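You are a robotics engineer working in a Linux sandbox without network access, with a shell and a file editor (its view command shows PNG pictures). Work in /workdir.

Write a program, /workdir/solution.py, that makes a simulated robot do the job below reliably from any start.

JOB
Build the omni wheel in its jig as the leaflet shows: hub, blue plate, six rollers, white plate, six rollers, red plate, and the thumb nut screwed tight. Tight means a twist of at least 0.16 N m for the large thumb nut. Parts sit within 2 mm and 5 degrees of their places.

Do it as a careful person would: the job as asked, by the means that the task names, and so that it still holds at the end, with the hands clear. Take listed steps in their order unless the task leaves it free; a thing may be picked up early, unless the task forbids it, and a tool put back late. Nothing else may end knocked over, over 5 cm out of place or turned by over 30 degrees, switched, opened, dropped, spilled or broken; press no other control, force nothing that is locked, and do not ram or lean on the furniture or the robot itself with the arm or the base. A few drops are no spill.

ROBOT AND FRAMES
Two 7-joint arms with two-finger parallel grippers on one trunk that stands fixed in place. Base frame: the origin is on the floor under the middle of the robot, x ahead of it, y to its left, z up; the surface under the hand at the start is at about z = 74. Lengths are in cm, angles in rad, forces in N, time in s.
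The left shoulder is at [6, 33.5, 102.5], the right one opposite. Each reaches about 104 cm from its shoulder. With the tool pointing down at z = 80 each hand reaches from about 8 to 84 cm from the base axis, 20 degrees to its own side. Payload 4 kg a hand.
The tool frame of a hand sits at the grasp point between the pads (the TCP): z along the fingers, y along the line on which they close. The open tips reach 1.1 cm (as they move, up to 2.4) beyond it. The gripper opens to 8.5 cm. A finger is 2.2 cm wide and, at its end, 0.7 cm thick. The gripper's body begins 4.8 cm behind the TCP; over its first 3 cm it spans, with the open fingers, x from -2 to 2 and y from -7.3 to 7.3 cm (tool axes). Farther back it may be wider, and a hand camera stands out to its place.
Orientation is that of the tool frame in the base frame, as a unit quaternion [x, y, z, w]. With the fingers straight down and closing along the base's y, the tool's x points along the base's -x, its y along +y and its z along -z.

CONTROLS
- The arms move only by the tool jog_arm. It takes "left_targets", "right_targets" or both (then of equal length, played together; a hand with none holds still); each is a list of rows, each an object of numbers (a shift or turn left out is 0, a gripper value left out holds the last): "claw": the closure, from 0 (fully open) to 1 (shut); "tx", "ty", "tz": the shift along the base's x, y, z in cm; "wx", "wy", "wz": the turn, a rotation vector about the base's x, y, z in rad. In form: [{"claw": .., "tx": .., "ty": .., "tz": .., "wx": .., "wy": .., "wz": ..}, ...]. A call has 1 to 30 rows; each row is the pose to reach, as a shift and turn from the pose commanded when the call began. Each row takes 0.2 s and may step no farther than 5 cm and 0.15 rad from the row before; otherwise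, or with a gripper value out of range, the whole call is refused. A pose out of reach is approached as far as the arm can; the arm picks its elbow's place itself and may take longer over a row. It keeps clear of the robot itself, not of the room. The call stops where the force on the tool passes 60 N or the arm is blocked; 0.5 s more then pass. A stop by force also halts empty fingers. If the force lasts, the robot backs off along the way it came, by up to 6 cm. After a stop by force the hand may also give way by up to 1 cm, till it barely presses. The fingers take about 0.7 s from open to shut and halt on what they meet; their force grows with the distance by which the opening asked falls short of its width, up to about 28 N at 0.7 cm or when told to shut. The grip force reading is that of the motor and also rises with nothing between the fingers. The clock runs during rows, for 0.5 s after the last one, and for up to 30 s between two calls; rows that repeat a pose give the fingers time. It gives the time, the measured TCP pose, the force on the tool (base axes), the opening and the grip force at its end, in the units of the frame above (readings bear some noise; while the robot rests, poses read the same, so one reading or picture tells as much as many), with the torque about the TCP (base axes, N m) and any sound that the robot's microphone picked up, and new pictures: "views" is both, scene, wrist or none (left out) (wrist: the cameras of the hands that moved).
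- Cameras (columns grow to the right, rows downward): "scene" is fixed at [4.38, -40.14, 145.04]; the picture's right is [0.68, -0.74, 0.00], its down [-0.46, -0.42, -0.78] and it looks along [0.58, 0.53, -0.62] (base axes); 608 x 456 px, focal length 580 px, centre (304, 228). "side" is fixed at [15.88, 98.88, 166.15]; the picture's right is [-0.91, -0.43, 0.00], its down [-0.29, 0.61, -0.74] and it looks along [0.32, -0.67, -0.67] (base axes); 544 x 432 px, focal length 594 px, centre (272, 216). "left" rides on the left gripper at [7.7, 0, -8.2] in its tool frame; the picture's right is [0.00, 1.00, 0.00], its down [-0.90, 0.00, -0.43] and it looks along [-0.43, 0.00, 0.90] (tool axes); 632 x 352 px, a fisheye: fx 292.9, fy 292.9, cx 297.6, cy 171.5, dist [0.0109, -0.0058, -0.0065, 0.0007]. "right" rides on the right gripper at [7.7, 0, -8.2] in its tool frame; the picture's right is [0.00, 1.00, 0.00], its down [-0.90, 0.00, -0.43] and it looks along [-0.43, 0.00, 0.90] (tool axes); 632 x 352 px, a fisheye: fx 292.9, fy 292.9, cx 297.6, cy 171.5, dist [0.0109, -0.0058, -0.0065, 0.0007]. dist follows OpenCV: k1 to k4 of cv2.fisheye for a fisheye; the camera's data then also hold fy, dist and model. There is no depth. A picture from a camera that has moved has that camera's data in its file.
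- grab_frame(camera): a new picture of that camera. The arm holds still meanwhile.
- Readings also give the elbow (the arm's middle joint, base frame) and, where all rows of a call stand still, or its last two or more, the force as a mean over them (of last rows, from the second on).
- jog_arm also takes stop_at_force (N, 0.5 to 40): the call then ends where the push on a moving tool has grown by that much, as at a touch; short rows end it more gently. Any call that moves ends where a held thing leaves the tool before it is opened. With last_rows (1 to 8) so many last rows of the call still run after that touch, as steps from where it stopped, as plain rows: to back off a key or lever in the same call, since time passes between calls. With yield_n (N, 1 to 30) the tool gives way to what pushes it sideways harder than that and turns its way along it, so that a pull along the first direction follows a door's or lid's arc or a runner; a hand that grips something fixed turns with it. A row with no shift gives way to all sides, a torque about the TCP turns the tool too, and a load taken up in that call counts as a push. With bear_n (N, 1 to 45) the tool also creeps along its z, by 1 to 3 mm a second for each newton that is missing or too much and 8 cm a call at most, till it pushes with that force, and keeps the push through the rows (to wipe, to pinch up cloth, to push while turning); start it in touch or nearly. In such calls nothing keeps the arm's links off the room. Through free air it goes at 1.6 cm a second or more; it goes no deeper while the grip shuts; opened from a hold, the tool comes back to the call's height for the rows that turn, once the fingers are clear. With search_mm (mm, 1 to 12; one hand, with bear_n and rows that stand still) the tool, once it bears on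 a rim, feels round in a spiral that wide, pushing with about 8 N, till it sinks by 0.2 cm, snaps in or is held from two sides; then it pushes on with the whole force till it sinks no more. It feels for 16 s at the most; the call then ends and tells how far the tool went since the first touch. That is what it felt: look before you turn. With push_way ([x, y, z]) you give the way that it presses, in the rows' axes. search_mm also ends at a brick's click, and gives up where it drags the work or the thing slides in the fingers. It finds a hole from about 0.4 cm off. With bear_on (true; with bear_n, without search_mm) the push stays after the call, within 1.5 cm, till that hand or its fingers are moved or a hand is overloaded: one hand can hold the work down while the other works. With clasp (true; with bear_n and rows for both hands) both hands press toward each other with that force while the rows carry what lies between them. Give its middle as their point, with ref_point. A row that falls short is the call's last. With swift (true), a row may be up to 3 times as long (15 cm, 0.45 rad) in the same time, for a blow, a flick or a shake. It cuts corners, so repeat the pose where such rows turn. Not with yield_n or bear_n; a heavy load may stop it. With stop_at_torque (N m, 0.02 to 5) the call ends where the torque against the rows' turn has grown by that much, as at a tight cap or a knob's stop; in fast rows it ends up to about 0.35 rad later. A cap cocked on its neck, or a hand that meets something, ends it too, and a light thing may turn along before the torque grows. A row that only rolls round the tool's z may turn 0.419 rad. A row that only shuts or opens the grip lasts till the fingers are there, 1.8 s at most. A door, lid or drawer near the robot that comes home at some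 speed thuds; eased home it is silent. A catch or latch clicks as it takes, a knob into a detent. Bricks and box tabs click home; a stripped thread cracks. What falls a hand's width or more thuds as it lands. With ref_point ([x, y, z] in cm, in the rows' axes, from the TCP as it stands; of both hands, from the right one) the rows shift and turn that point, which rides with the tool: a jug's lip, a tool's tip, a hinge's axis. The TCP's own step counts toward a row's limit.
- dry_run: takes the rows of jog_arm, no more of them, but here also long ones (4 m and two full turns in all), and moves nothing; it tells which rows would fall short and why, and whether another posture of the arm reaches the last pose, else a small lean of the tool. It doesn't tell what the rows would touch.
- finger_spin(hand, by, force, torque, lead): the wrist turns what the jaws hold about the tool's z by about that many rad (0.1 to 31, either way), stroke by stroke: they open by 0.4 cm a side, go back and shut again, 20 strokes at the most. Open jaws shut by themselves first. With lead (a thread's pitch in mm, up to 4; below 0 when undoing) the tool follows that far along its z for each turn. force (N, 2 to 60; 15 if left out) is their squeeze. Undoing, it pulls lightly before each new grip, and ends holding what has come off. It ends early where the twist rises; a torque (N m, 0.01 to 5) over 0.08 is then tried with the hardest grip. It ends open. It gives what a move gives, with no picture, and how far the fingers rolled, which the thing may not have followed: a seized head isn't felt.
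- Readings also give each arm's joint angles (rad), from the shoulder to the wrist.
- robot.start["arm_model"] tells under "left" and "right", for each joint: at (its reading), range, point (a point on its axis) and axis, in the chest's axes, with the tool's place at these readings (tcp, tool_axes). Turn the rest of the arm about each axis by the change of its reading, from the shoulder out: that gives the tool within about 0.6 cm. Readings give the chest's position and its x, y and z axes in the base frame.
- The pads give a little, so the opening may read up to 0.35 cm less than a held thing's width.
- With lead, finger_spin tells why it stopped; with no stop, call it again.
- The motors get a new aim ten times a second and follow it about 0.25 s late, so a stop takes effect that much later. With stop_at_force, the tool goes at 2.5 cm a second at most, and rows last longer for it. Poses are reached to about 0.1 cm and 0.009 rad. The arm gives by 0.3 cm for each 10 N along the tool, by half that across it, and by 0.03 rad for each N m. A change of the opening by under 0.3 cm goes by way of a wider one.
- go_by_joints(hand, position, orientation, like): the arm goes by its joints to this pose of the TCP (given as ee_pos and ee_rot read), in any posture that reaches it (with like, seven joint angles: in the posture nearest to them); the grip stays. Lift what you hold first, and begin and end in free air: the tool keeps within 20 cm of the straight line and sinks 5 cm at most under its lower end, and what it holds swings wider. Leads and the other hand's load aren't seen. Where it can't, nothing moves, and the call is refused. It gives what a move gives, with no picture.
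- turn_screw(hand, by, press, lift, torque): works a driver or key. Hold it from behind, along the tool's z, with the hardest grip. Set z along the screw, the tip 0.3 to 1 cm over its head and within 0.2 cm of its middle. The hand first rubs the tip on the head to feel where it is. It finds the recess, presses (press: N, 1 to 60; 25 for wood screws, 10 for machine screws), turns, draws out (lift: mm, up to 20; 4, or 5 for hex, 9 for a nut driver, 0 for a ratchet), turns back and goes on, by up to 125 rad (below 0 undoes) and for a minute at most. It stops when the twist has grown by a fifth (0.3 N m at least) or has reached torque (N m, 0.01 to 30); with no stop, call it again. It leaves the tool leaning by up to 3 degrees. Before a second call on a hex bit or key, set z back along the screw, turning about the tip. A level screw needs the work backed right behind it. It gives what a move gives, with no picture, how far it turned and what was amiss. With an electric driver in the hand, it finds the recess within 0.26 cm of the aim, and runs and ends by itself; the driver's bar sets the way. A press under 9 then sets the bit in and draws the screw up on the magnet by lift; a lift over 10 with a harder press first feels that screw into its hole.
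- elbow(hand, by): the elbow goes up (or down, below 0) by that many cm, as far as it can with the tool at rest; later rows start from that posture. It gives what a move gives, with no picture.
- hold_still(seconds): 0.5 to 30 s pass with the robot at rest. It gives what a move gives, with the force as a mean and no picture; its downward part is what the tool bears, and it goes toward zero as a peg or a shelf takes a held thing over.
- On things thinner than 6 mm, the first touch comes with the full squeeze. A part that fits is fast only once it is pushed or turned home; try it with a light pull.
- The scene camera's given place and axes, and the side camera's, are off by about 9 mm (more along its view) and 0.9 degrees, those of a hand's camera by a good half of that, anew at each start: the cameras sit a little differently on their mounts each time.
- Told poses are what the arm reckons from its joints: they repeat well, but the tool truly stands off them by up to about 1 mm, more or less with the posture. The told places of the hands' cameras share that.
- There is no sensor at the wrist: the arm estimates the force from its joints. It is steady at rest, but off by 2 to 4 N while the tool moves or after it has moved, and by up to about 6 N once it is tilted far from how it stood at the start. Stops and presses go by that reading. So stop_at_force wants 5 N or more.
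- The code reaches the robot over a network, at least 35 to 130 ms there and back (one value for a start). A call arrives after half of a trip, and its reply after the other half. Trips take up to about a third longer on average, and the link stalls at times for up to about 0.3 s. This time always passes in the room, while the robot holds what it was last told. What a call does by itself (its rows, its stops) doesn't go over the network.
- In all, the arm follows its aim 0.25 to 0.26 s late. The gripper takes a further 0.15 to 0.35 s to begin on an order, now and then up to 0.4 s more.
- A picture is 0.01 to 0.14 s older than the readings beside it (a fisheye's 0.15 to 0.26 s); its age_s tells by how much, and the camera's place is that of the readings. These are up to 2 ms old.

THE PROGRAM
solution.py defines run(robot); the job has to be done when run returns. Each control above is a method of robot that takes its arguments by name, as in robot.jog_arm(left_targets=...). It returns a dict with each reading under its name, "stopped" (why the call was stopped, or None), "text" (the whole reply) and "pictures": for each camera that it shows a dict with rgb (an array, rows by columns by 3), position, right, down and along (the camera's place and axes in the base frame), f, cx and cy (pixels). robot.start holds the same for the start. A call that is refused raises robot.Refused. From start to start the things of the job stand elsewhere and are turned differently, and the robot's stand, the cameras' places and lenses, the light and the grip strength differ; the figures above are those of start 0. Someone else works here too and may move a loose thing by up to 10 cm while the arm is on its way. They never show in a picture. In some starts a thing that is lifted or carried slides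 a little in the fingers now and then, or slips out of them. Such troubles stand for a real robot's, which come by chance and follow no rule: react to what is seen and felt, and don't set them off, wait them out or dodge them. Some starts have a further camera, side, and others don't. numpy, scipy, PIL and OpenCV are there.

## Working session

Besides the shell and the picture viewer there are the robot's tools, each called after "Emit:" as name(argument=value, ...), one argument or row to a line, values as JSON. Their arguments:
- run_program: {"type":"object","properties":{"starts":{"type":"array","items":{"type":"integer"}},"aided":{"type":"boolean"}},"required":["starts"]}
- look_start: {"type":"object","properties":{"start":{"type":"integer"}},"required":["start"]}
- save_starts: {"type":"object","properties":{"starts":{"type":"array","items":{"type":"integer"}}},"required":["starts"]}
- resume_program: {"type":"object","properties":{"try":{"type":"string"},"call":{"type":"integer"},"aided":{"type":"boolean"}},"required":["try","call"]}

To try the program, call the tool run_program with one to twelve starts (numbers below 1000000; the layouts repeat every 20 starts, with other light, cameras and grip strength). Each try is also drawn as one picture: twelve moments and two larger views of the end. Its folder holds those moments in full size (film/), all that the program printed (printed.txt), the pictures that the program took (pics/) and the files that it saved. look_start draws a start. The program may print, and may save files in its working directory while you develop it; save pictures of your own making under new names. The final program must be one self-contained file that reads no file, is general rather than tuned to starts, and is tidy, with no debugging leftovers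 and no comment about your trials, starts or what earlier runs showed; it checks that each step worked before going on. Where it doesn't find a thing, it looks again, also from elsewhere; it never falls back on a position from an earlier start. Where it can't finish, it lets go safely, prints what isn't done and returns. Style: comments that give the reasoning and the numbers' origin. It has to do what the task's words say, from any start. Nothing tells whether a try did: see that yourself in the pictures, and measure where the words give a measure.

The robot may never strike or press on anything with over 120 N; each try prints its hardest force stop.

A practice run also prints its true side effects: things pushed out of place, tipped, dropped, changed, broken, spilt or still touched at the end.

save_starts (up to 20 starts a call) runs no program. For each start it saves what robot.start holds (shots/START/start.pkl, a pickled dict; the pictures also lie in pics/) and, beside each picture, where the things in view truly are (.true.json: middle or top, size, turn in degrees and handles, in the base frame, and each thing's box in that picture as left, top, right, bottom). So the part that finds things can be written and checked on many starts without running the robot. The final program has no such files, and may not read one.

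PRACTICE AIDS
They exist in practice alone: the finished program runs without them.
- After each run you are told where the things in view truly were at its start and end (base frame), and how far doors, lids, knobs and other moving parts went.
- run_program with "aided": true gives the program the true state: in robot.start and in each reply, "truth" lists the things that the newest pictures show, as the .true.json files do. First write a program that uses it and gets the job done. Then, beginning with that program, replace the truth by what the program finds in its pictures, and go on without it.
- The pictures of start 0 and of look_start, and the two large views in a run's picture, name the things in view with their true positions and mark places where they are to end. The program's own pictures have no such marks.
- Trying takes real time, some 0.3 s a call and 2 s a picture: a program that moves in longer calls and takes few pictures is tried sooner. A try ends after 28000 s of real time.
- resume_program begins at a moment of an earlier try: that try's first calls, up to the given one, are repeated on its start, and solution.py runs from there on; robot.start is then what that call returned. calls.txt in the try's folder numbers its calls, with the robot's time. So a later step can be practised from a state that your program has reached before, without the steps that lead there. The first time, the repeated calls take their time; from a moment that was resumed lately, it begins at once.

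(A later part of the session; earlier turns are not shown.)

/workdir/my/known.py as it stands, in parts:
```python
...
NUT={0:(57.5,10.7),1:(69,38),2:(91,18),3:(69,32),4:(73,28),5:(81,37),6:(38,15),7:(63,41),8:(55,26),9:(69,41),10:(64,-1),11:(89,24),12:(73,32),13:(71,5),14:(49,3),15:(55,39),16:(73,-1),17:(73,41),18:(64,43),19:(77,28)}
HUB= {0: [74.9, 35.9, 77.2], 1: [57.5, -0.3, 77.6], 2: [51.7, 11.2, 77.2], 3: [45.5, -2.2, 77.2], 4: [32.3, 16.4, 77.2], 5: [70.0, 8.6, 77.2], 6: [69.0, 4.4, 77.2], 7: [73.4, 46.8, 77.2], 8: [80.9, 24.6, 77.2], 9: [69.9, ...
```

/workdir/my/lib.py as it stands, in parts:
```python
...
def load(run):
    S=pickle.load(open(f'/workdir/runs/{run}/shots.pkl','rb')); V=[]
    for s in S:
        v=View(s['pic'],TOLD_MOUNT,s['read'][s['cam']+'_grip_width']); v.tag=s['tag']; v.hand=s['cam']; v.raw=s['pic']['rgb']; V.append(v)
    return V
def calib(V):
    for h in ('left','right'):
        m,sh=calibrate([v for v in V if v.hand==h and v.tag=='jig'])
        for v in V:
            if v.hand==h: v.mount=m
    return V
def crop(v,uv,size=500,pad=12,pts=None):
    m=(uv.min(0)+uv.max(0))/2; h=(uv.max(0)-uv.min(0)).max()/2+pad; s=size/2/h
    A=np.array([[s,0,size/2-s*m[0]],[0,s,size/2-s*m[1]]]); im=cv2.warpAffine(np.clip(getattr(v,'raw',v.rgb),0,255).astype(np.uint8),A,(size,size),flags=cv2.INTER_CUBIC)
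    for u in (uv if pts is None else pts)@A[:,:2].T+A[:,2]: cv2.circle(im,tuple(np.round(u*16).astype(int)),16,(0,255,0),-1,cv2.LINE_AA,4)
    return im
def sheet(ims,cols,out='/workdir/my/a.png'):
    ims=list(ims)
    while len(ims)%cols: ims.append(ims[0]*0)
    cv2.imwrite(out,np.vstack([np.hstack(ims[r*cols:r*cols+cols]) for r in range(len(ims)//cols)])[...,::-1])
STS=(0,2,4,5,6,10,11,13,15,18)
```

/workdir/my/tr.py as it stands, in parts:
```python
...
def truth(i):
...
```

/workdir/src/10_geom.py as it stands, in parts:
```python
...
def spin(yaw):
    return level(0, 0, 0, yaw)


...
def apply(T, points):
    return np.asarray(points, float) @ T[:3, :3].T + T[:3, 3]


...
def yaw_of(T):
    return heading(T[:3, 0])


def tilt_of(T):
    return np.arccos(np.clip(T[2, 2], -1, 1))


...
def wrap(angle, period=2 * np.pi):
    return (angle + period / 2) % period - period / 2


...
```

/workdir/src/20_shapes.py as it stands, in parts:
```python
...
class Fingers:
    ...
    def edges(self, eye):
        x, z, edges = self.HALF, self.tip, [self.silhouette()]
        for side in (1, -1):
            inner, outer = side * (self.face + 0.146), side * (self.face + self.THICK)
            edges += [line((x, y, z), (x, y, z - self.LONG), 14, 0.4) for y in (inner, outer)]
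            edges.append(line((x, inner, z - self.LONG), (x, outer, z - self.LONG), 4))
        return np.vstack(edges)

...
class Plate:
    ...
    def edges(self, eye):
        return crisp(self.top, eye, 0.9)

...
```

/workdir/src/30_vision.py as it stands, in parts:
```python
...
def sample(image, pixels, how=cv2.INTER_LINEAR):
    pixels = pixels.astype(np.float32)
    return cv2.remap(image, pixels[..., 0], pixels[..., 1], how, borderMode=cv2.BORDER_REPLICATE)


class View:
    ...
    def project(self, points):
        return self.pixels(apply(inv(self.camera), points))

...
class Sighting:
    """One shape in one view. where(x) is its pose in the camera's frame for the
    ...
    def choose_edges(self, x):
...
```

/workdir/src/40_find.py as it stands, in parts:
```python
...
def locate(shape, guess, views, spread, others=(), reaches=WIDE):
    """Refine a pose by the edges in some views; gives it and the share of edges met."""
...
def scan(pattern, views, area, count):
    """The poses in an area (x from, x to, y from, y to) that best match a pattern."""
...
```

```bash
cd /workdir && cat my/lib.py my/base_x.py my/known.py my/tr.py my/t4.py; cat solution.py | head -120
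```

```text
import glob,pickle
for f in sorted(glob.glob('/workdir/src/*.py')): exec(compile(open(f).read(),f,'exec'))
np.set_printoptions(suppress=True,precision=3,linewidth=170)
def load(run):
    S=pickle.load(open(f'/workdir/runs/{run}/shots.pkl','rb')); V=[]
    for s in S:
        v=View(s['pic'],TOLD_MOUNT,s['read'][s['cam']+'_grip_width']); v.tag=s['tag']; v.hand=s['cam']; v.raw=s['pic']['rgb']; V.append(v)
    return V
def calib(V):
    for h in ('left','right'):
        m,sh=calibrate([v for v in V if v.hand==h and v.tag=='jig'])
        for v in V:
            if v.hand==h: v.mount=m
    return V
def crop(v,uv,size=500,pad=12,pts=None):
    m=(uv.min(0)+uv.max(0))/2; h=(uv.max(0)-uv.min(0)).max()/2+pad; s=size/2/h
    A=np.array([[s,0,size/2-s*m[0]],[0,s,size/2-s*m[1]]]); im=cv2.warpAffine(np.clip(getattr(v,'raw',v.rgb),0,255).astype(np.uint8),A,(size,size),flags=cv2.INTER_CUBIC)
    for u in (uv if pts is None else pts)@A[:,:2].T+A[:,2]: cv2.circle(im,tuple(np.round(u*16).astype(int)),16,(0,255,0),-1,cv2.LINE_AA,4)
    return im
def sheet(ims,cols,out='/workdir/my/a.png'):
    ims=list(ims)
    while len(ims)%cols: ims.append(ims[0]*0)
    cv2.imwrite(out,np.vstack([np.hstack(ims[r*cols:r*cols+cols]) for r in range(len(ims)//cols)])[...,::-1])
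STS=(0,2,4,5,6,10,11,13,15,18)
import numpy as np, pickle, time
from scipy.spatial.transform import Rotation as Rot
DOWN=np.diag([-1.,1,-1])
def Rz(a): return Rot.from_rotvec([0,0,a]).as_matrix()
def Ry(a): return Rot.from_rotvec([0,a,0]).as_matrix()
def Rx(a): return Rot.from_rotvec([a,0,0]).as_matrix()
class X:
    def __init__(s,robot):
        s.r=robot; s.last=robot.start; s.shots=[]
    def pose(s,h):
        return np.array(s.last[h+'_ee_pos']),Rot.from_quat(s.last[h+'_ee_rot']).as_matrix()
    def jog(s,h,rows,**k):
        s.last=s.r.jog_arm(**{h+'_targets':rows},**k)
        if s.last['stopped']: print('STOP',s.last['stopped'])
        return s.last
    def move(s,h,p,R=None,claw=None,step=4,**k):
        p0,R0=s.pose(h)
        if R is None: R=R0
        d=np.array(p)-p0; w=Rot.from_matrix(R@R0.T).as_rotvec()
        n=int(max(1,np.ceil(np.linalg.norm(d)/step),np.ceil(np.linalg.norm(w)/.14)))
        rows=[]
        for i in range(1,min(n,30)+1):
            r=dict(zip(('tx','ty','tz','wx','wy','wz'),map(float,np.r_[d,w]*i/n)))
            if claw is not None: r['claw']=claw
            rows.append(r)
        s.jog(h,(rows+rows[-1:]*2)[:30],**k)
        if n>30 and not s.last['stopped']: return s.move(h,p,R,claw,step,**k)
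        p1,R1=s.pose(h)
        if np.linalg.norm(p1-p)>.3: print('move short',h,np.round(p,1),(p1-p).round(2))
        return s.last
    def shot(s,h,tag=''):
        r=s.r.grab_frame(camera=h)
        s.shots.append(dict(tag=tag,cam=h,pic=r['pictures'][h],read={k:v for k,v in s.last.items() if k!='pictures'},rep={k:v for k,v in r.items() if k!='pictures'}))
        pickle.dump(s.shots,open('shots.pkl','wb'))
        return r
    def look(s,h,target,dist,yaw=0,pitch=0,tag=''):
        # camera axis through target; pitch 0.445 makes the camera look straight down
        R=Rz(yaw)@Ry(pitch)@DOWN
        al=R@np.array([-.43,0,.903])
        p=np.array(target)-al*dist-R@np.array([7.7,0,-8.2])
        s.move(h,p,R)
        return s.shot(h,tag)
JIG={0:(54.5,5),1:(54.5,-5),2:(64.5,0),3:(54.5,-10),4:(54.5,0),5:(59.5,10),6:(59.5,0),7:(59.5,5),8:(54.5,-5),9:(59.5,5),10:(54.5,-5),11:(64.5,-5),12:(59.5,-5),13:(59.5,0),14:(59.5,0),15:(54.5,0),16:(59.5,5),17:(59.5,0),18:(59.5,0),19:(59.5,-5)}
NUT={0:(57.5,10.7),1:(69,38),2:(91,18),3:(69,32),4:(73,28),5:(81,37),6:(38,15),7:(63,41),8:(55,26),9:(69,41),10:(64,-1),11:(89,24),12:(73,32),13:(71,5),14:(49,3),15:(55,39),16:(73,-1),17:(73,41),18:(64,43),19:(77,28)}
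HUB= {0: [74.9, 35.9, 77.2], 1: [57.5, -0.3, 77.6], 2: [51.7, 11.2, 77.2], 3: [45.5, -2.2, 77.2], 4: [32.3, 16.4, 77.2], 5: [70.0, 8.6, 77.2], 6: [69.0, 4.4, 77.2], 7: [73.4, 46.8, 77.2], 8: [80.9, 24.6, 77.2], 9: [69.9, 7.8, 77.2], 10: [53.2, 4.3, 75.9], 11: [75.8, -3.4, 77.2], 12: [74.0, -8.5, 77.2], 13: [59.8, 5.9, 77.6], 14: [72.0, 1.0, 77.2], 15: [40.4, -3.6, 77.2], 16: [49.4, 4.6, 77.2], 17: [49.8, -1.5, 77.2], 18: [58.9, 6.6, 77.6], 19: [69.2, -3.0, 77.2]}
import json,glob,pickle
def truth(i):
    d={};r=[]
    for f in glob.glob(f'/workdir/shots/{i}/pics/*.true.json'):
        for t in json.load(open(f))['things']:
            if t['name']=='roller':
                if t['centre'] not in [q['centre'] for q in r]: r.append(t)
            else: d[t['name']]=t
    d['rollers']=r
    return d
if __name__=='__main__':
  import numpy as np
  for i in range(20):
    d=truth(i); s=pickle.load(open(f'/workdir/shots/{i}/start.pkl','rb'))
    print(i,list(s['pictures']),s['left_ee_pos'],s['right_ee_pos'],s['chest position'])
    print('   ',' | '.join(f"{k[:6]} {v['centre']} {v['yaw']:.0f}" for k,v in sorted(d.items()) if k!='rollers'), len(d['rollers']),np.mean([q['centre'] for q in d['rollers']],0).round(1),d['rollers'][0]['yaw'])
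from lib import *
import known,time
for st in STS:
    V=calib(load(f'004_start{st}')); S=[v for v in V if v.tag=='survey']; o=[]; t=time.time(); oth=[]
    for nm in 'JIG RACK BLUE RED WHITE TRAY LEAFLET'.split():
        sh=globals()[nm]; P=PATTERNS[sh][0]; c=scan(P,S,(25,98,-45,58),3)
        r=[locate(sh,T@P.rest,S,P.spread,(),NARROW) for s,T in c]; k=int(np.argmax([q[1] for q in r])); T=r[k][0]; oth.append((sh,T))
        o.append(f"{nm[:3]}#{k} {c[0][0]:.2f}/{c[1][0] if len(c)>1 else 0:.2f} sh{r[k][1]:.2f}/{sorted([0]+[q[1] for q in r])[-2]:.2f}"+(f" {T[:2,3].round(1)} {np.degrees(yaw_of(T)):.0f}" if nm in('LEAFLET','RACK') else ''))
    print(st,*o,round(time.time()-t)); o=[]
    for sh,tr in ((NUT,known.NUT[st]),(HUB,known.HUB[st])):
        for P in PATTERNS[sh]:
            c=[(s,T) for s,T in scan(P,S,(25,98,-25,58),60) if not any(a.holds(apply(inv(B),T[:3,3]+[0,0,76.3]),.8) for a,B in oth if a not in (JIG,TRAY))][:5]
            o.append(' '.join(f"{s:.2f}"+('*' if norm(T[:2,3]-tr[:2])<3 else '') for s,T in c))
    print('     ',*o,sep=' | ')
import numpy as np, pickle, time
from scipy.spatial.transform import Rotation as Rot
DOWN=np.diag([-1.,1,-1])
def Rz(a): return Rot.from_rotvec([0,0,a]).as_matrix()
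def Ry(a): return Rot.from_rotvec([0,a,0]).as_matrix()
def Rx(a): return Rot.from_rotvec([a,0,0]).as_matrix()
class X:
    def __init__(s,robot):
        s.r=robot; s.last=robot.start; s.shots=[]
    def pose(s,h):
        return np.array(s.last[h+'_ee_pos']),Rot.from_quat(s.last[h+'_ee_rot']).as_matrix()
    def jog(s,h,rows,**k):
        s.last=s.r.jog_arm(**{h+'_targets':rows},**k)
        if s.last['stopped']: print('STOP',s.last['stopped'])
        return s.last
    def move(s,h,p,R=None,claw=None,step=4,**k):
        p0,R0=s.pose(h)
        if R is None: R=R0
        d=np.array(p)-p0; w=Rot.from_matrix(R@R0.T).as_rotvec()
        n=int(max(1,np.ceil(np.linalg.norm(d)/step),np.ceil(np.linalg.norm(w)/.14)))
        rows=[]
        for i in range(1,min(n,30)+1):
            r=dict(zip(('tx','ty','tz','wx','wy','wz'),map(float,np.r_[d,w]*i/n)))
            if claw is not None: r['claw']=claw
            rows.append(r)
        s.jog(h,(rows+rows[-1:]*2)[:30],**k)
        if n>30 and not s.last['stopped']: return s.move(h,p,R,claw,step,**k)
        p1,R1=s.pose(h)
        if np.linalg.norm(p1-p)>.3: print('move short',h,np.round(p,1),(p1-p).round(2))
        return s.last
    def shot(s,h,tag=''):
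        r=s.r.grab_frame(camera=h)
        s.shots.append(dict(tag=tag,cam=h,pic=r['pictures'][h],read={k:v for k,v in s.last.items() if k!='pictures'},rep={k:v for k,v in r.items() if k!='pictures'}))
        pickle.dump(s.shots,open('shots.pkl','wb'))
        return r
    def look(s,h,target,dist,yaw=0,pitch=0,tag=''):
        # camera axis through target; pitch 0.445 makes the camera look straight down
        R=Rz(yaw)@Ry(pitch)@DOWN
        al=R@np.array([-.43,0,.903])
        p=np.array(target)-al*dist-R@np.array([7.7,0,-8.2])
        s.move(h,p,R)
        return s.shot(h,tag)
JIG={0:(54.5,5),1:(54.5,-5),2:(64.5,0),3:(54.5,-10),4:(54.5,0),5:(59.5,10),6:(59.5,0),7:(59.5,5),8:(54.5,-5),9:(59.5,5),10:(54.5,-5),11:(64.5,-5),12:(59.5,-5),13:(59.5,0),14:(59.5,0),15:(54.5,0),16:(59.5,5),17:(59.5,0),18:(59.5,0),19:(59.5,-5)}
NUT={0:(57.5,10.7),1:(69,38),2:(91,18),3:(69,32),4:(73,28),5:(81,37),6:(38,15),7:(63,41),8:(55,26),9:(69,41),10:(64,-1),11:(89,24),12:(73,32),13:(71,5),14:(49,3),15:(55,39),16:(73,-1),17:(73,41),18:(64,43),19:(77,28)}
HUB= {0: [74.9, 35.9, 77.2], 1: [57.5, -0.3, 77.6], 2: [51.7, 11.2, 77.2], 3: [45.5, -2.2, 77.2], 4: [32.3, 16.4, 77.2], 5: [70.0, 8.6, 77.2], 6: [69.0, 4.4, 77.2], 7: [73.4, 46.8, 77.2], 8: [80.9, 24.6, 77.2], 9: [69.9, 7.8, 77.2], 10: [53.2, 4.3, 75.9], 11: [75.8, -3.4, 77.2], 12: [74.0, -8.5, 77.2], 13: [59.8, 5.9, 77.6], 14: [72.0, 1.0, 77.2], 15: [40.4, -3.6, 77.2], 16: [49.4, 4.6, 77.2], 17: [49.8, -1.5, 77.2], 18: [58.9, 6.6, 77.6], 19: [69.2, -3.0, 77.2]}
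def run(robot):
    x=X(robot); T=robot.start['truth']; t={q['name']:q for q in T}
    i=min(HUB,key=lambda k:np.linalg.norm(np.subtract(HUB[k],t['hex hub']['centre'])))
    rol=np.array([q['centre'] for q in T if q['name']=='roller']); pickle.dump(T,open('truth.pkl','wb'))
    J=list(JIG[i])+[75]
    x.move('right',[45,-32,104],DOWN); x.shot('right','survey')
    for p in ([38,5,104],[66,8,106],[68,38,106],[38,35,104]):
        x.move('left',p,DOWN); x.shot('left','survey')
    def claw(h,c): x.jog(h,[dict(claw=c)])
    for y,c in ((0,.7),(1.1,.35),(2.2,0)):
        claw('left',c); x.look('left',t['lower plate']['centre'],19,y,0,'blue')
    for y,c in ((2.2,.7),(1.1,.35),(0,0)):
        claw('left',c); x.look('left',J,21,y,0,'jig')
    for nm,p in (('hub',HUB[i]),('nut',list(NUT[i])+[75])):
        d=np.array(p[:2])-[6,33.5]; lean=np.arcsin(max(0,(np.linalg.norm(d)-68)/40)); y=np.arctan2(d[1],d[0]) if lean else 0
        x.look('left',p,20,y,-lean,nm)
    x.move('left',[45,35,104],DOWN)
    for y,c in ((0,0),(-1.1,.35),(-2.2,.7)):
        claw('right',c); x.look('right',J,21,y,0,'jig')
    for y,c in ((-2.2,0),(-1.1,.35),(0,.7)):
        claw('right',c); x.look('right',rol.mean(0),22+3*y,y,0,'rack')
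```

View /workdir/start0/pics/000_scene.png

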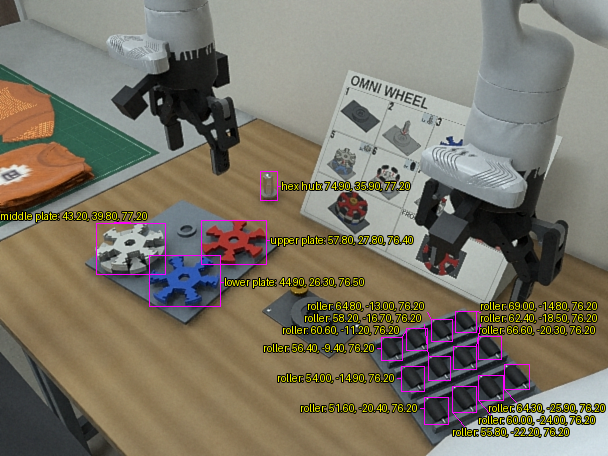

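View /workdir/start0/pics/000_side.png

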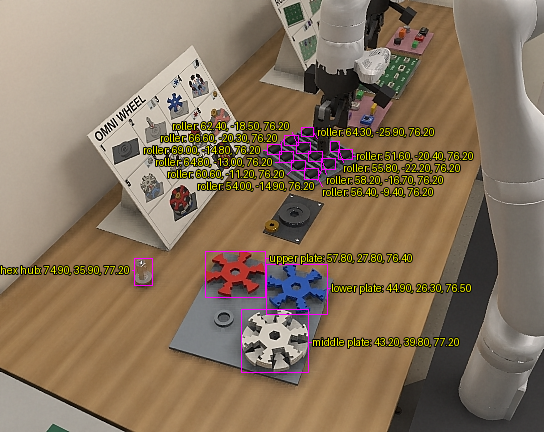

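```bash
cd /workdir && cat start0/pics/000_left.json | head -50; cat shots/0/pics/*scene*.true.json | head -c 1500; echo; python -c "
import pickle
s=pickle.load(open('shots/0/start.pkl','rb'))
print([k for k in s]); print(s['arm_model']['left'])
"; head -20 runs/004_start0/calls.txt; nproc; python my/tr.py | grep -v left | cut -c1-250
```

```text
{"position": [35.63, 15.27, 114.9], "right": [-0.0011, 1.0, -0.0006], "down": [0.9027, 0.0012, 0.4302], "along": [0.4302, -0.0001, -0.9027], "f": 292.9, "cx": 297.6, "cy": 171.5, "fy": 292.9, "dist": [0.0109, -0.0058, -0.0065, 0.0007], "model": "fisheye", "age_s": 0.246}{"time_s": 0.0, "things": [{"name": "hex hub", "centre": [74.9, 35.9, 77.2], "size": [3.6, 3.6, 6.4], "yaw": -11.0, "tilt": 0, "foot_top_z": [74.0, 80.4], "box": [260, 171, 277, 200]}, {"name": "lower plate", "centre": [44.9, 26.3, 76.5], "size": [11.6, 12.1, 1.0], "yaw": -83.0, "tilt": 0, "foot_top_z": [76.0, 77.0], "box": [149, 255, 220, 306]}, {"name": "roller", "centre": [64.3, -25.9, 76.2], "size": [2.2, 2.2, 4.4], "yaw": 157.0, "tilt": 90, "foot_top_z": [74.9, 77.6], "box": [504, 364, 529, 389]}, {"name": "roller", "centre": [60.0, -24.0, 76.2], "size": [2.2, 2.2, 4.4], "yaw": 157.0, "tilt": 90, "foot_top_z": [74.9, 77.6], "box": [478, 375, 503, 400]}, {"name": "roller", "centre": [55.8, -22.2, 76.2], "size": [2.2, 2.2, 4.4], "yaw": 157.0, "tilt": 90, "foot_top_z": [74.9, 77.6], "box": [452, 386, 476, 412]}, {"name": "roller", "centre": [51.6, -20.4, 76.2], "size": [2.2, 2.2, 4.4], "yaw": 157.0, "tilt": 90, "foot_top_z": [74.9, 77.6], "box": [424, 397, 448, 424]}, {"name": "roller", "centre": [66.6, -20.3, 76.2], "size": [2.2, 2.2, 4.4], "yaw": 157.0, "tilt": 90, "foot_top_z": [74.9, 77.6], "box": [478, 336, 501, 359]}, {"name": "roller", "centre": [62.4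, -18.5, 76.2], "size": [2.2, 2.2, 4.4], "yaw": 157.0, "tilt": 90, "foot_top_z": [74.9, 77.6], "box": [453, 346, 476, 369]}, {"name": "middle plate", "centre": [43.2, 39.8, 77.2], "size": [12.1, 12.1, 2.4], "yaw": -83.0, "tilt": 0, "foot_top_z": [76.0, 78.4], "box": [96, 223, 165, 274]}, {"name": "roller", "centre": [58.
['stopped', 'text', 'time_s', 'left_ee_pos', 'left_ee_rot', 'left_ft_force', 'left_moment', 'left_grip_width', 'left_grip_force', 'left_joint angles', 'left_elbow', 'right_ee_pos', 'right_ee_rot', 'right_ft_force', 'right_moment', 'right_grip_width', 'right_grip_force', 'right_joint angles', 'right_elbow', 'chest position', 'chest axes', 'pictures', 'arm_model']
{'at': [-0.06929, 0.32812, -0.71367, 1.48109, 0.21468, 1.4118, 2.48989], 'range': [[-3.05433, 3.05433], [-2.19911, 2.19911], [-3.05433, 3.05433], [0.03491, 2.53073], [-3.05433, 3.05433], [-2.04204, 2.04204], [-3.05433, 3.05433]], 'point': [[6.0, 33.0, -12.84], [5.96, 33.54, 0.0], [12.68, 34.64, 19.92], [19.08, 34.6, 39.97], [35.08, 21.61, 36.81], [43.39, 15.25, 35.14], [43.38, 15.23, 18.39]], 'axis': [[0.0, 0.0, -1.0], [-0.0693, 0.9976, 0.0], [0.3214, 0.0223, 0.9467], [0.5658, 0.7971, -0.2109], [0.785, -0.599, -0.1579], [0.6065, 0.7951, -0.0006], [-0.0001, -0.0007, -1.0]], 'slides': [False, False, False, False, False, False, False], 'tcp': [43.38, 15.22, 4.19], 'tool_axes': [[-1.0, -0.0001, 0.0001], [-0.0001, 1.0, -0.0007], [-0.0001, -0.0007, -1.0]]}
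1 1.6 s jog_arm
2 1.7 s grab_frame
3 3.3 s jog_arm
4 3.3 s grab_frame
5 7.6 s jog_arm
6 7.7 s grab_frame
7 10.4 s jog_arm
8 10.5 s grab_frame
9 13.2 s jog_arm
10 13.3 s grab_frame
11 14.9 s jog_arm
12 17.1 s jog_arm
13 17.2 s grab_frame
14 18.6 s jog_arm
15 21.2 s jog_arm
16 21.2 s grab_frame
17 22.6 s jog_arm
18 25.2 s jog_arm
19 25.3 s grab_frame
20 26.7 s jog_arm
2
    hex hu [74.9, 35.9, 77.2] -11 | lower  [44.9, 26.3, 76.5] -83 | middle [43.2, 39.8, 77.2] -83 | upper  [57.8, 27.8, 76.4] -83 12 [ 60.3 -17.6  76.2] 157.0
    hex hu [57.5, -0.3, 77.6] -144 | lower  [53.0, 12.6, 76.5] -91 | middle [53.2, 26.2, 77.2] -91 | upper  [66.0, 12.5, 76.4] -91 12 [ 60.9 -26.8  76.2] -170.0
    hex hu [51.7, 11.2, 77.2] 146 | lower  [62.8, 17.7, 76.5] -90 | middle [62.8, 31.3, 77.2] -90 | upper  [75.8, 17.7, 76.4] -90 12 [ 58.2 -20.2  76.2] 145.0
    hex hu [45.5, -2.2, 77.2] -88 | lower  [54.5, 8.4, 76.5] -90 | middle [54.5, 22.0, 77.2] -90 | upper  [67.5, 8.3, 76.4] -90 12 [ 46.7 -33.1  76.2] -156.0
    hex hu [32.3, 16.4, 77.2] 34 | lower  [52.8, 17.7, 76.5] -90 | middle [52.8, 31.3, 77.2] -90 | upper  [65.8, 17.7, 76.4] -90 12 [ 56.2 -21.5  76.2] -171.0
    hex hu [70.0, 8.6, 77.2] 63 | lower  [49.8, 29.4, 76.5] -92 | middle [50.1, 43.0, 77.2] -92 | upper  [62.8, 29.0, 76.4] -92 12 [ 53.2 -13.6  76.2] -168.0
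    hex hu [69.0, 4.4, 77.2] 100 | lower  [59.0, 18.1, 76.5] -91 | middle [59.3, 31.7, 77.2] -91 | upper  [72.0, 17.8, 76.4] -91 12 [ 51.1 -22.3  76.2] 179.0
    hex hu [73.4, 46.8, 77.2] -26 | lower  [48.8, 25.1, 76.5] -73 | middle [44.8, 38.2, 77.2] -73 | upper  [61.2, 28.9, 76.4] -73 12 [ 50.  -15.   76.2] 156.0
    hex hu [80.9, 24.6, 77.2] -71 | lower  [41.0, 11.2, 76.5] -86 | middle [40.1, 24.8, 77.2] -86 | upper  [54.0, 12.0, 76.4] -86 12 [ 57.9 -29.5  76.2] -164.0
    hex hu [69.9, 7.8, 77.2] 58 | lower  [52.2, 22.7, 76.5] -91 | middle [52.4, 36.3, 77.2] -91 | upper  [65.2, 22.6, 76.4] -91 12 [ 55.2 -17.3  76.2] -167.0
    hex hu [53.2, 4.3, 75.9] 15 | lower  [48.3, 12.0, 76.5] -58 | middle [42.8, 24.3, 77.2] -66 | upper  [60.2, 17.3, 76.4] -66 12 [ 54.4 -27.3  76.2] -165.0
    hex hu [75.8, -3.4, 77.2] 90 | lower  [54.2, 17.6, 76.5] -105 | middle [57.6, 30.7, 77.2] -105 | upper  [66.8, 14.3, 76.4] -105 12 [ 61.1 -28.3  76.2] 166.0
    hex hu [74.0, -8.5, 77.2] -89 | lower  [52.0, 16.7, 76.5] -100 | middle [54.4, 30.1, 77.2] -100 | upper  [64.8, 14.5, 76.4] -100 12 [ 65.3 -28.9  76.2] 157.0
    hex hu [59.8, 5.9, 77.6] -173 | lower  [57.2, 21.9, 76.5] -88 | middle [56.8, 35.5, 77.2] -88 | upper  [70.2, 22.3, 76.4] -88 12 [ 59.3 -20.1  76.2] 160.0
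    hex hu [72.0, 1.0, 77.2] 28 | lower  [55.1, 19.1, 76.5] -87 | middle [54.4, 32.7, 77.2] -87 | upper  [68.1, 19.8, 76.4] -87 12 [ 51.6 -20.9  76.2] 169.0
    hex hu [40.4, -3.6, 77.2] -110 | lower  [54.5, 16.2, 76.5] -88 | middle [53.9, 29.8, 77.2] -88 | upper  [67.5, 16.8, 76.4] -88 12 [ 55.4 -25.4  76.2] -169.0
    hex hu [49.4, 4.6, 77.2] -81 | lower  [58.1, 24.7, 76.5] -93 | middle [58.8, 38.3, 77.2] -93 | upper  [71.1, 24.0, 76.4] -93 12 [ 53.4 -15.5  76.2] 170.0
    hex hu [49.8, -1.5, 77.2] 100 | lower  [57.6, 21.9, 76.5] -88 | middle [57.2, 35.5, 77.2] -88 | upper  [70.6, 22.4, 76.4] -88 12 [ 60.8 -24.7  76.2] 144.0
    hex hu [58.9, 6.6, 77.6] -142 | lower  [53.2, 20.6, 76.5] -65 | middle [47.4, 32.9, 77.2] -65 | upper  [65.0, 26.2, 76.4] -65 12 [ 57.6 -23.7  76.2] 166.0
    hex hu [69.2, -3.0, 77.2] 175 | lower  [57.8, 12.7, 76.5] -90 | middle [57.8, 26.3, 77.2] -90 | upper  [70.8, 12.7, 76.4] -90 12 [ 59.5 -28.6  76.2] 174.0
```

```bash
cd /workdir/my && cat > t5.py <<'E'
from lib import *
ims=[]
for st in (2,6):
    V=calib(load(f'004_start{st}')); S=[v for v in V if v.tag=='survey']
    P=PATTERNS[LEAFLET][0]; c=scan(P,S,(25,98,-45,58),3)
    T,sh=max([locate(LEAFLET,T@P.rest,S,P.spread,(),NARROW) for s,T in c],key=lambda r:r[1])
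    v=S[2]
    ys=np.linspace(21,-21,700); us=np.linspace(30,0,500)
    G=np.stack([us[:,None]*.5+0*ys,ys+0*us[:,None],us[:,None]*.866+0*ys],-1)
    ims.append(sample(v.raw,v.project(apply(T,G)),cv2.INTER_CUBIC))
sheet(ims,2)
E
python t5.py
```

```text
(no output)
```

View /workdir/my/a.png

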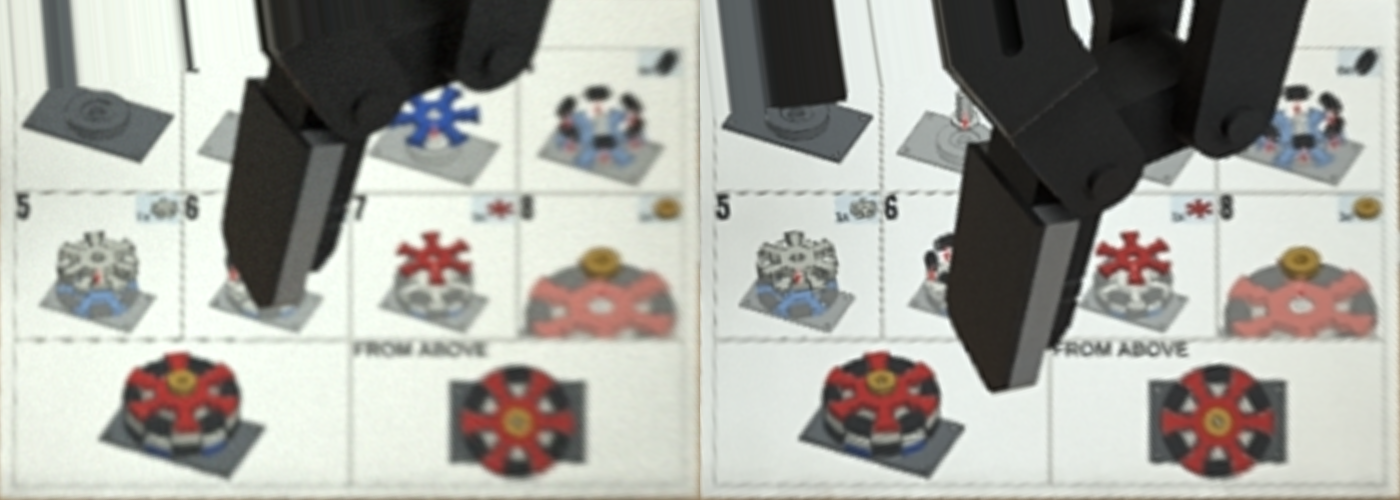

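```bash
cd /workdir/my && cat > t6.py <<'E'
from lib import *
import known,time,tr
ims=[];ims2=[]
def show(v,sh,T,size=280):
    s=Sighting(v,sh,lambda x:inv(v.camera)@T); s.choose_edges(0); return crop(v,v.project(apply(T,s.edges[:,:3])),size)
for st in STS:
    V=calib(load(f'004_start{st}')); t=tr.truth(st)['hex hub']
    v=[v for v in V if v.tag=='hub'][0]; c=t['centre']
    P=PATTERNS[HUB][st==10]
    s,T=scan(P,[v],(c[0]-4,c[0]+4,c[1]-4,c[1]+4),1)[0]
    T=T@P.rest
    sp=P.spread
    if st!=10: T[2,3]=c[2]-3.2; sp=(.5,.5,.02,.004,.004,.3)
    r=[locate(HUB,T@spin(k*SIXTH/3),[v],sp) for k in range(3)]
    B=max(r,key=lambda q:q[1])[0]
    print(st,f'{s:.2f}',[f'{q[1]:.2f} {np.degrees(wrap(yaw_of(q[0])-np.radians(t["yaw"]),SIXTH)):.1f}' for q in r],(apply(B,(0,0,3.2))-c).round(2),np.degrees(tilt_of(B)).round(1),end=' | ')
    ims.append(show(v,HUB,B))
    v=[v for v in V if v.tag=='nut'][0]; c=known.NUT[st]; P=PATTERNS[NUT][0]
    s,T=scan(P,[v],(c[0]-4,c[0]+4,c[1]-4,c[1]+4),1)[0]
    B,sh=locate(NUT,T@P.rest,[v],P.spread); print(f'{s:.2f} {sh:.2f}',B[:3,3].round(2),np.degrees(tilt_of(B)).round(1))
    ims2.append(show(v,NUT,B))
sheet(ims+ims2,5)
E
python t6.py
```

```text
0 0.54 ['0.78 -3.2', '0.79 -3.2', '0.78 -3.2'] [-0.03 -0.01  0.01] 0.2 | 0.75 0.99 [57.42 10.82 75.74] 1.2
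2 0.52 ['0.85 -2.5', '0.80 -0.9', '0.83 1.5'] [-0.1  -0.02  0.01] 0.1 | 0.56 0.96 [91.98 18.84 75.28] 0.4
4 0.56 ['0.80 2.8', '0.85 2.1', '0.80 2.8'] [-0.14 -0.03  0.01] 0.2 | 0.66 1.00 [73.97 28.05 75.31] 0.3
5 0.51 ['0.74 -1.3', '0.73 -0.1', '0.76 -1.3'] [-0.03 -0.12  0.01] 0.1 | 0.66 0.99 [81.89 36.94 75.23] 0.7
6 0.54 ['0.70 -0.6', '0.72 -0.9', '0.73 -0.8'] [-0.14  0.02  0.01] 0.2 | 0.74 1.00 [37.79 15.49 75.16] 0.4
10 0.75 ['0.42 -0.8', '0.43 -3.6', '0.36 1.4'] [ 0.1  -0.8   0.05] 91.4 | 0.65 1.00 [64.84 -1.38 75.35] 0.1
11 0.48 ['0.80 -1.4', '0.76 -1.4', '0.77 -1.2'] [0.03 0.07 0.01] 0.2 | 0.55 0.60 [89.96 24.72 76.01] 17.4
13 0.50 ['0.70 -1.9', '0.71 -1.6', '0.71 -1.9'] [0.1  0.03 0.01] 0.2 | 0.64 1.00 [71.45  6.06 75.28] 0.3
15 0.46 ['0.81 -2.7', '0.82 -2.7', '0.80 -2.7'] [-0.05 -0.05  0.01] 0.0 | 0.71 0.94 [55.52 40.57 75.3 ] 1.2
18 0.46 ['0.75 -0.4', '0.75 -0.4', '0.76 -0.4'] [-0.02 -0.04  0.01] 0.1 | 0.30 0.54 [63.8  43.47 75.93] 24.1
```

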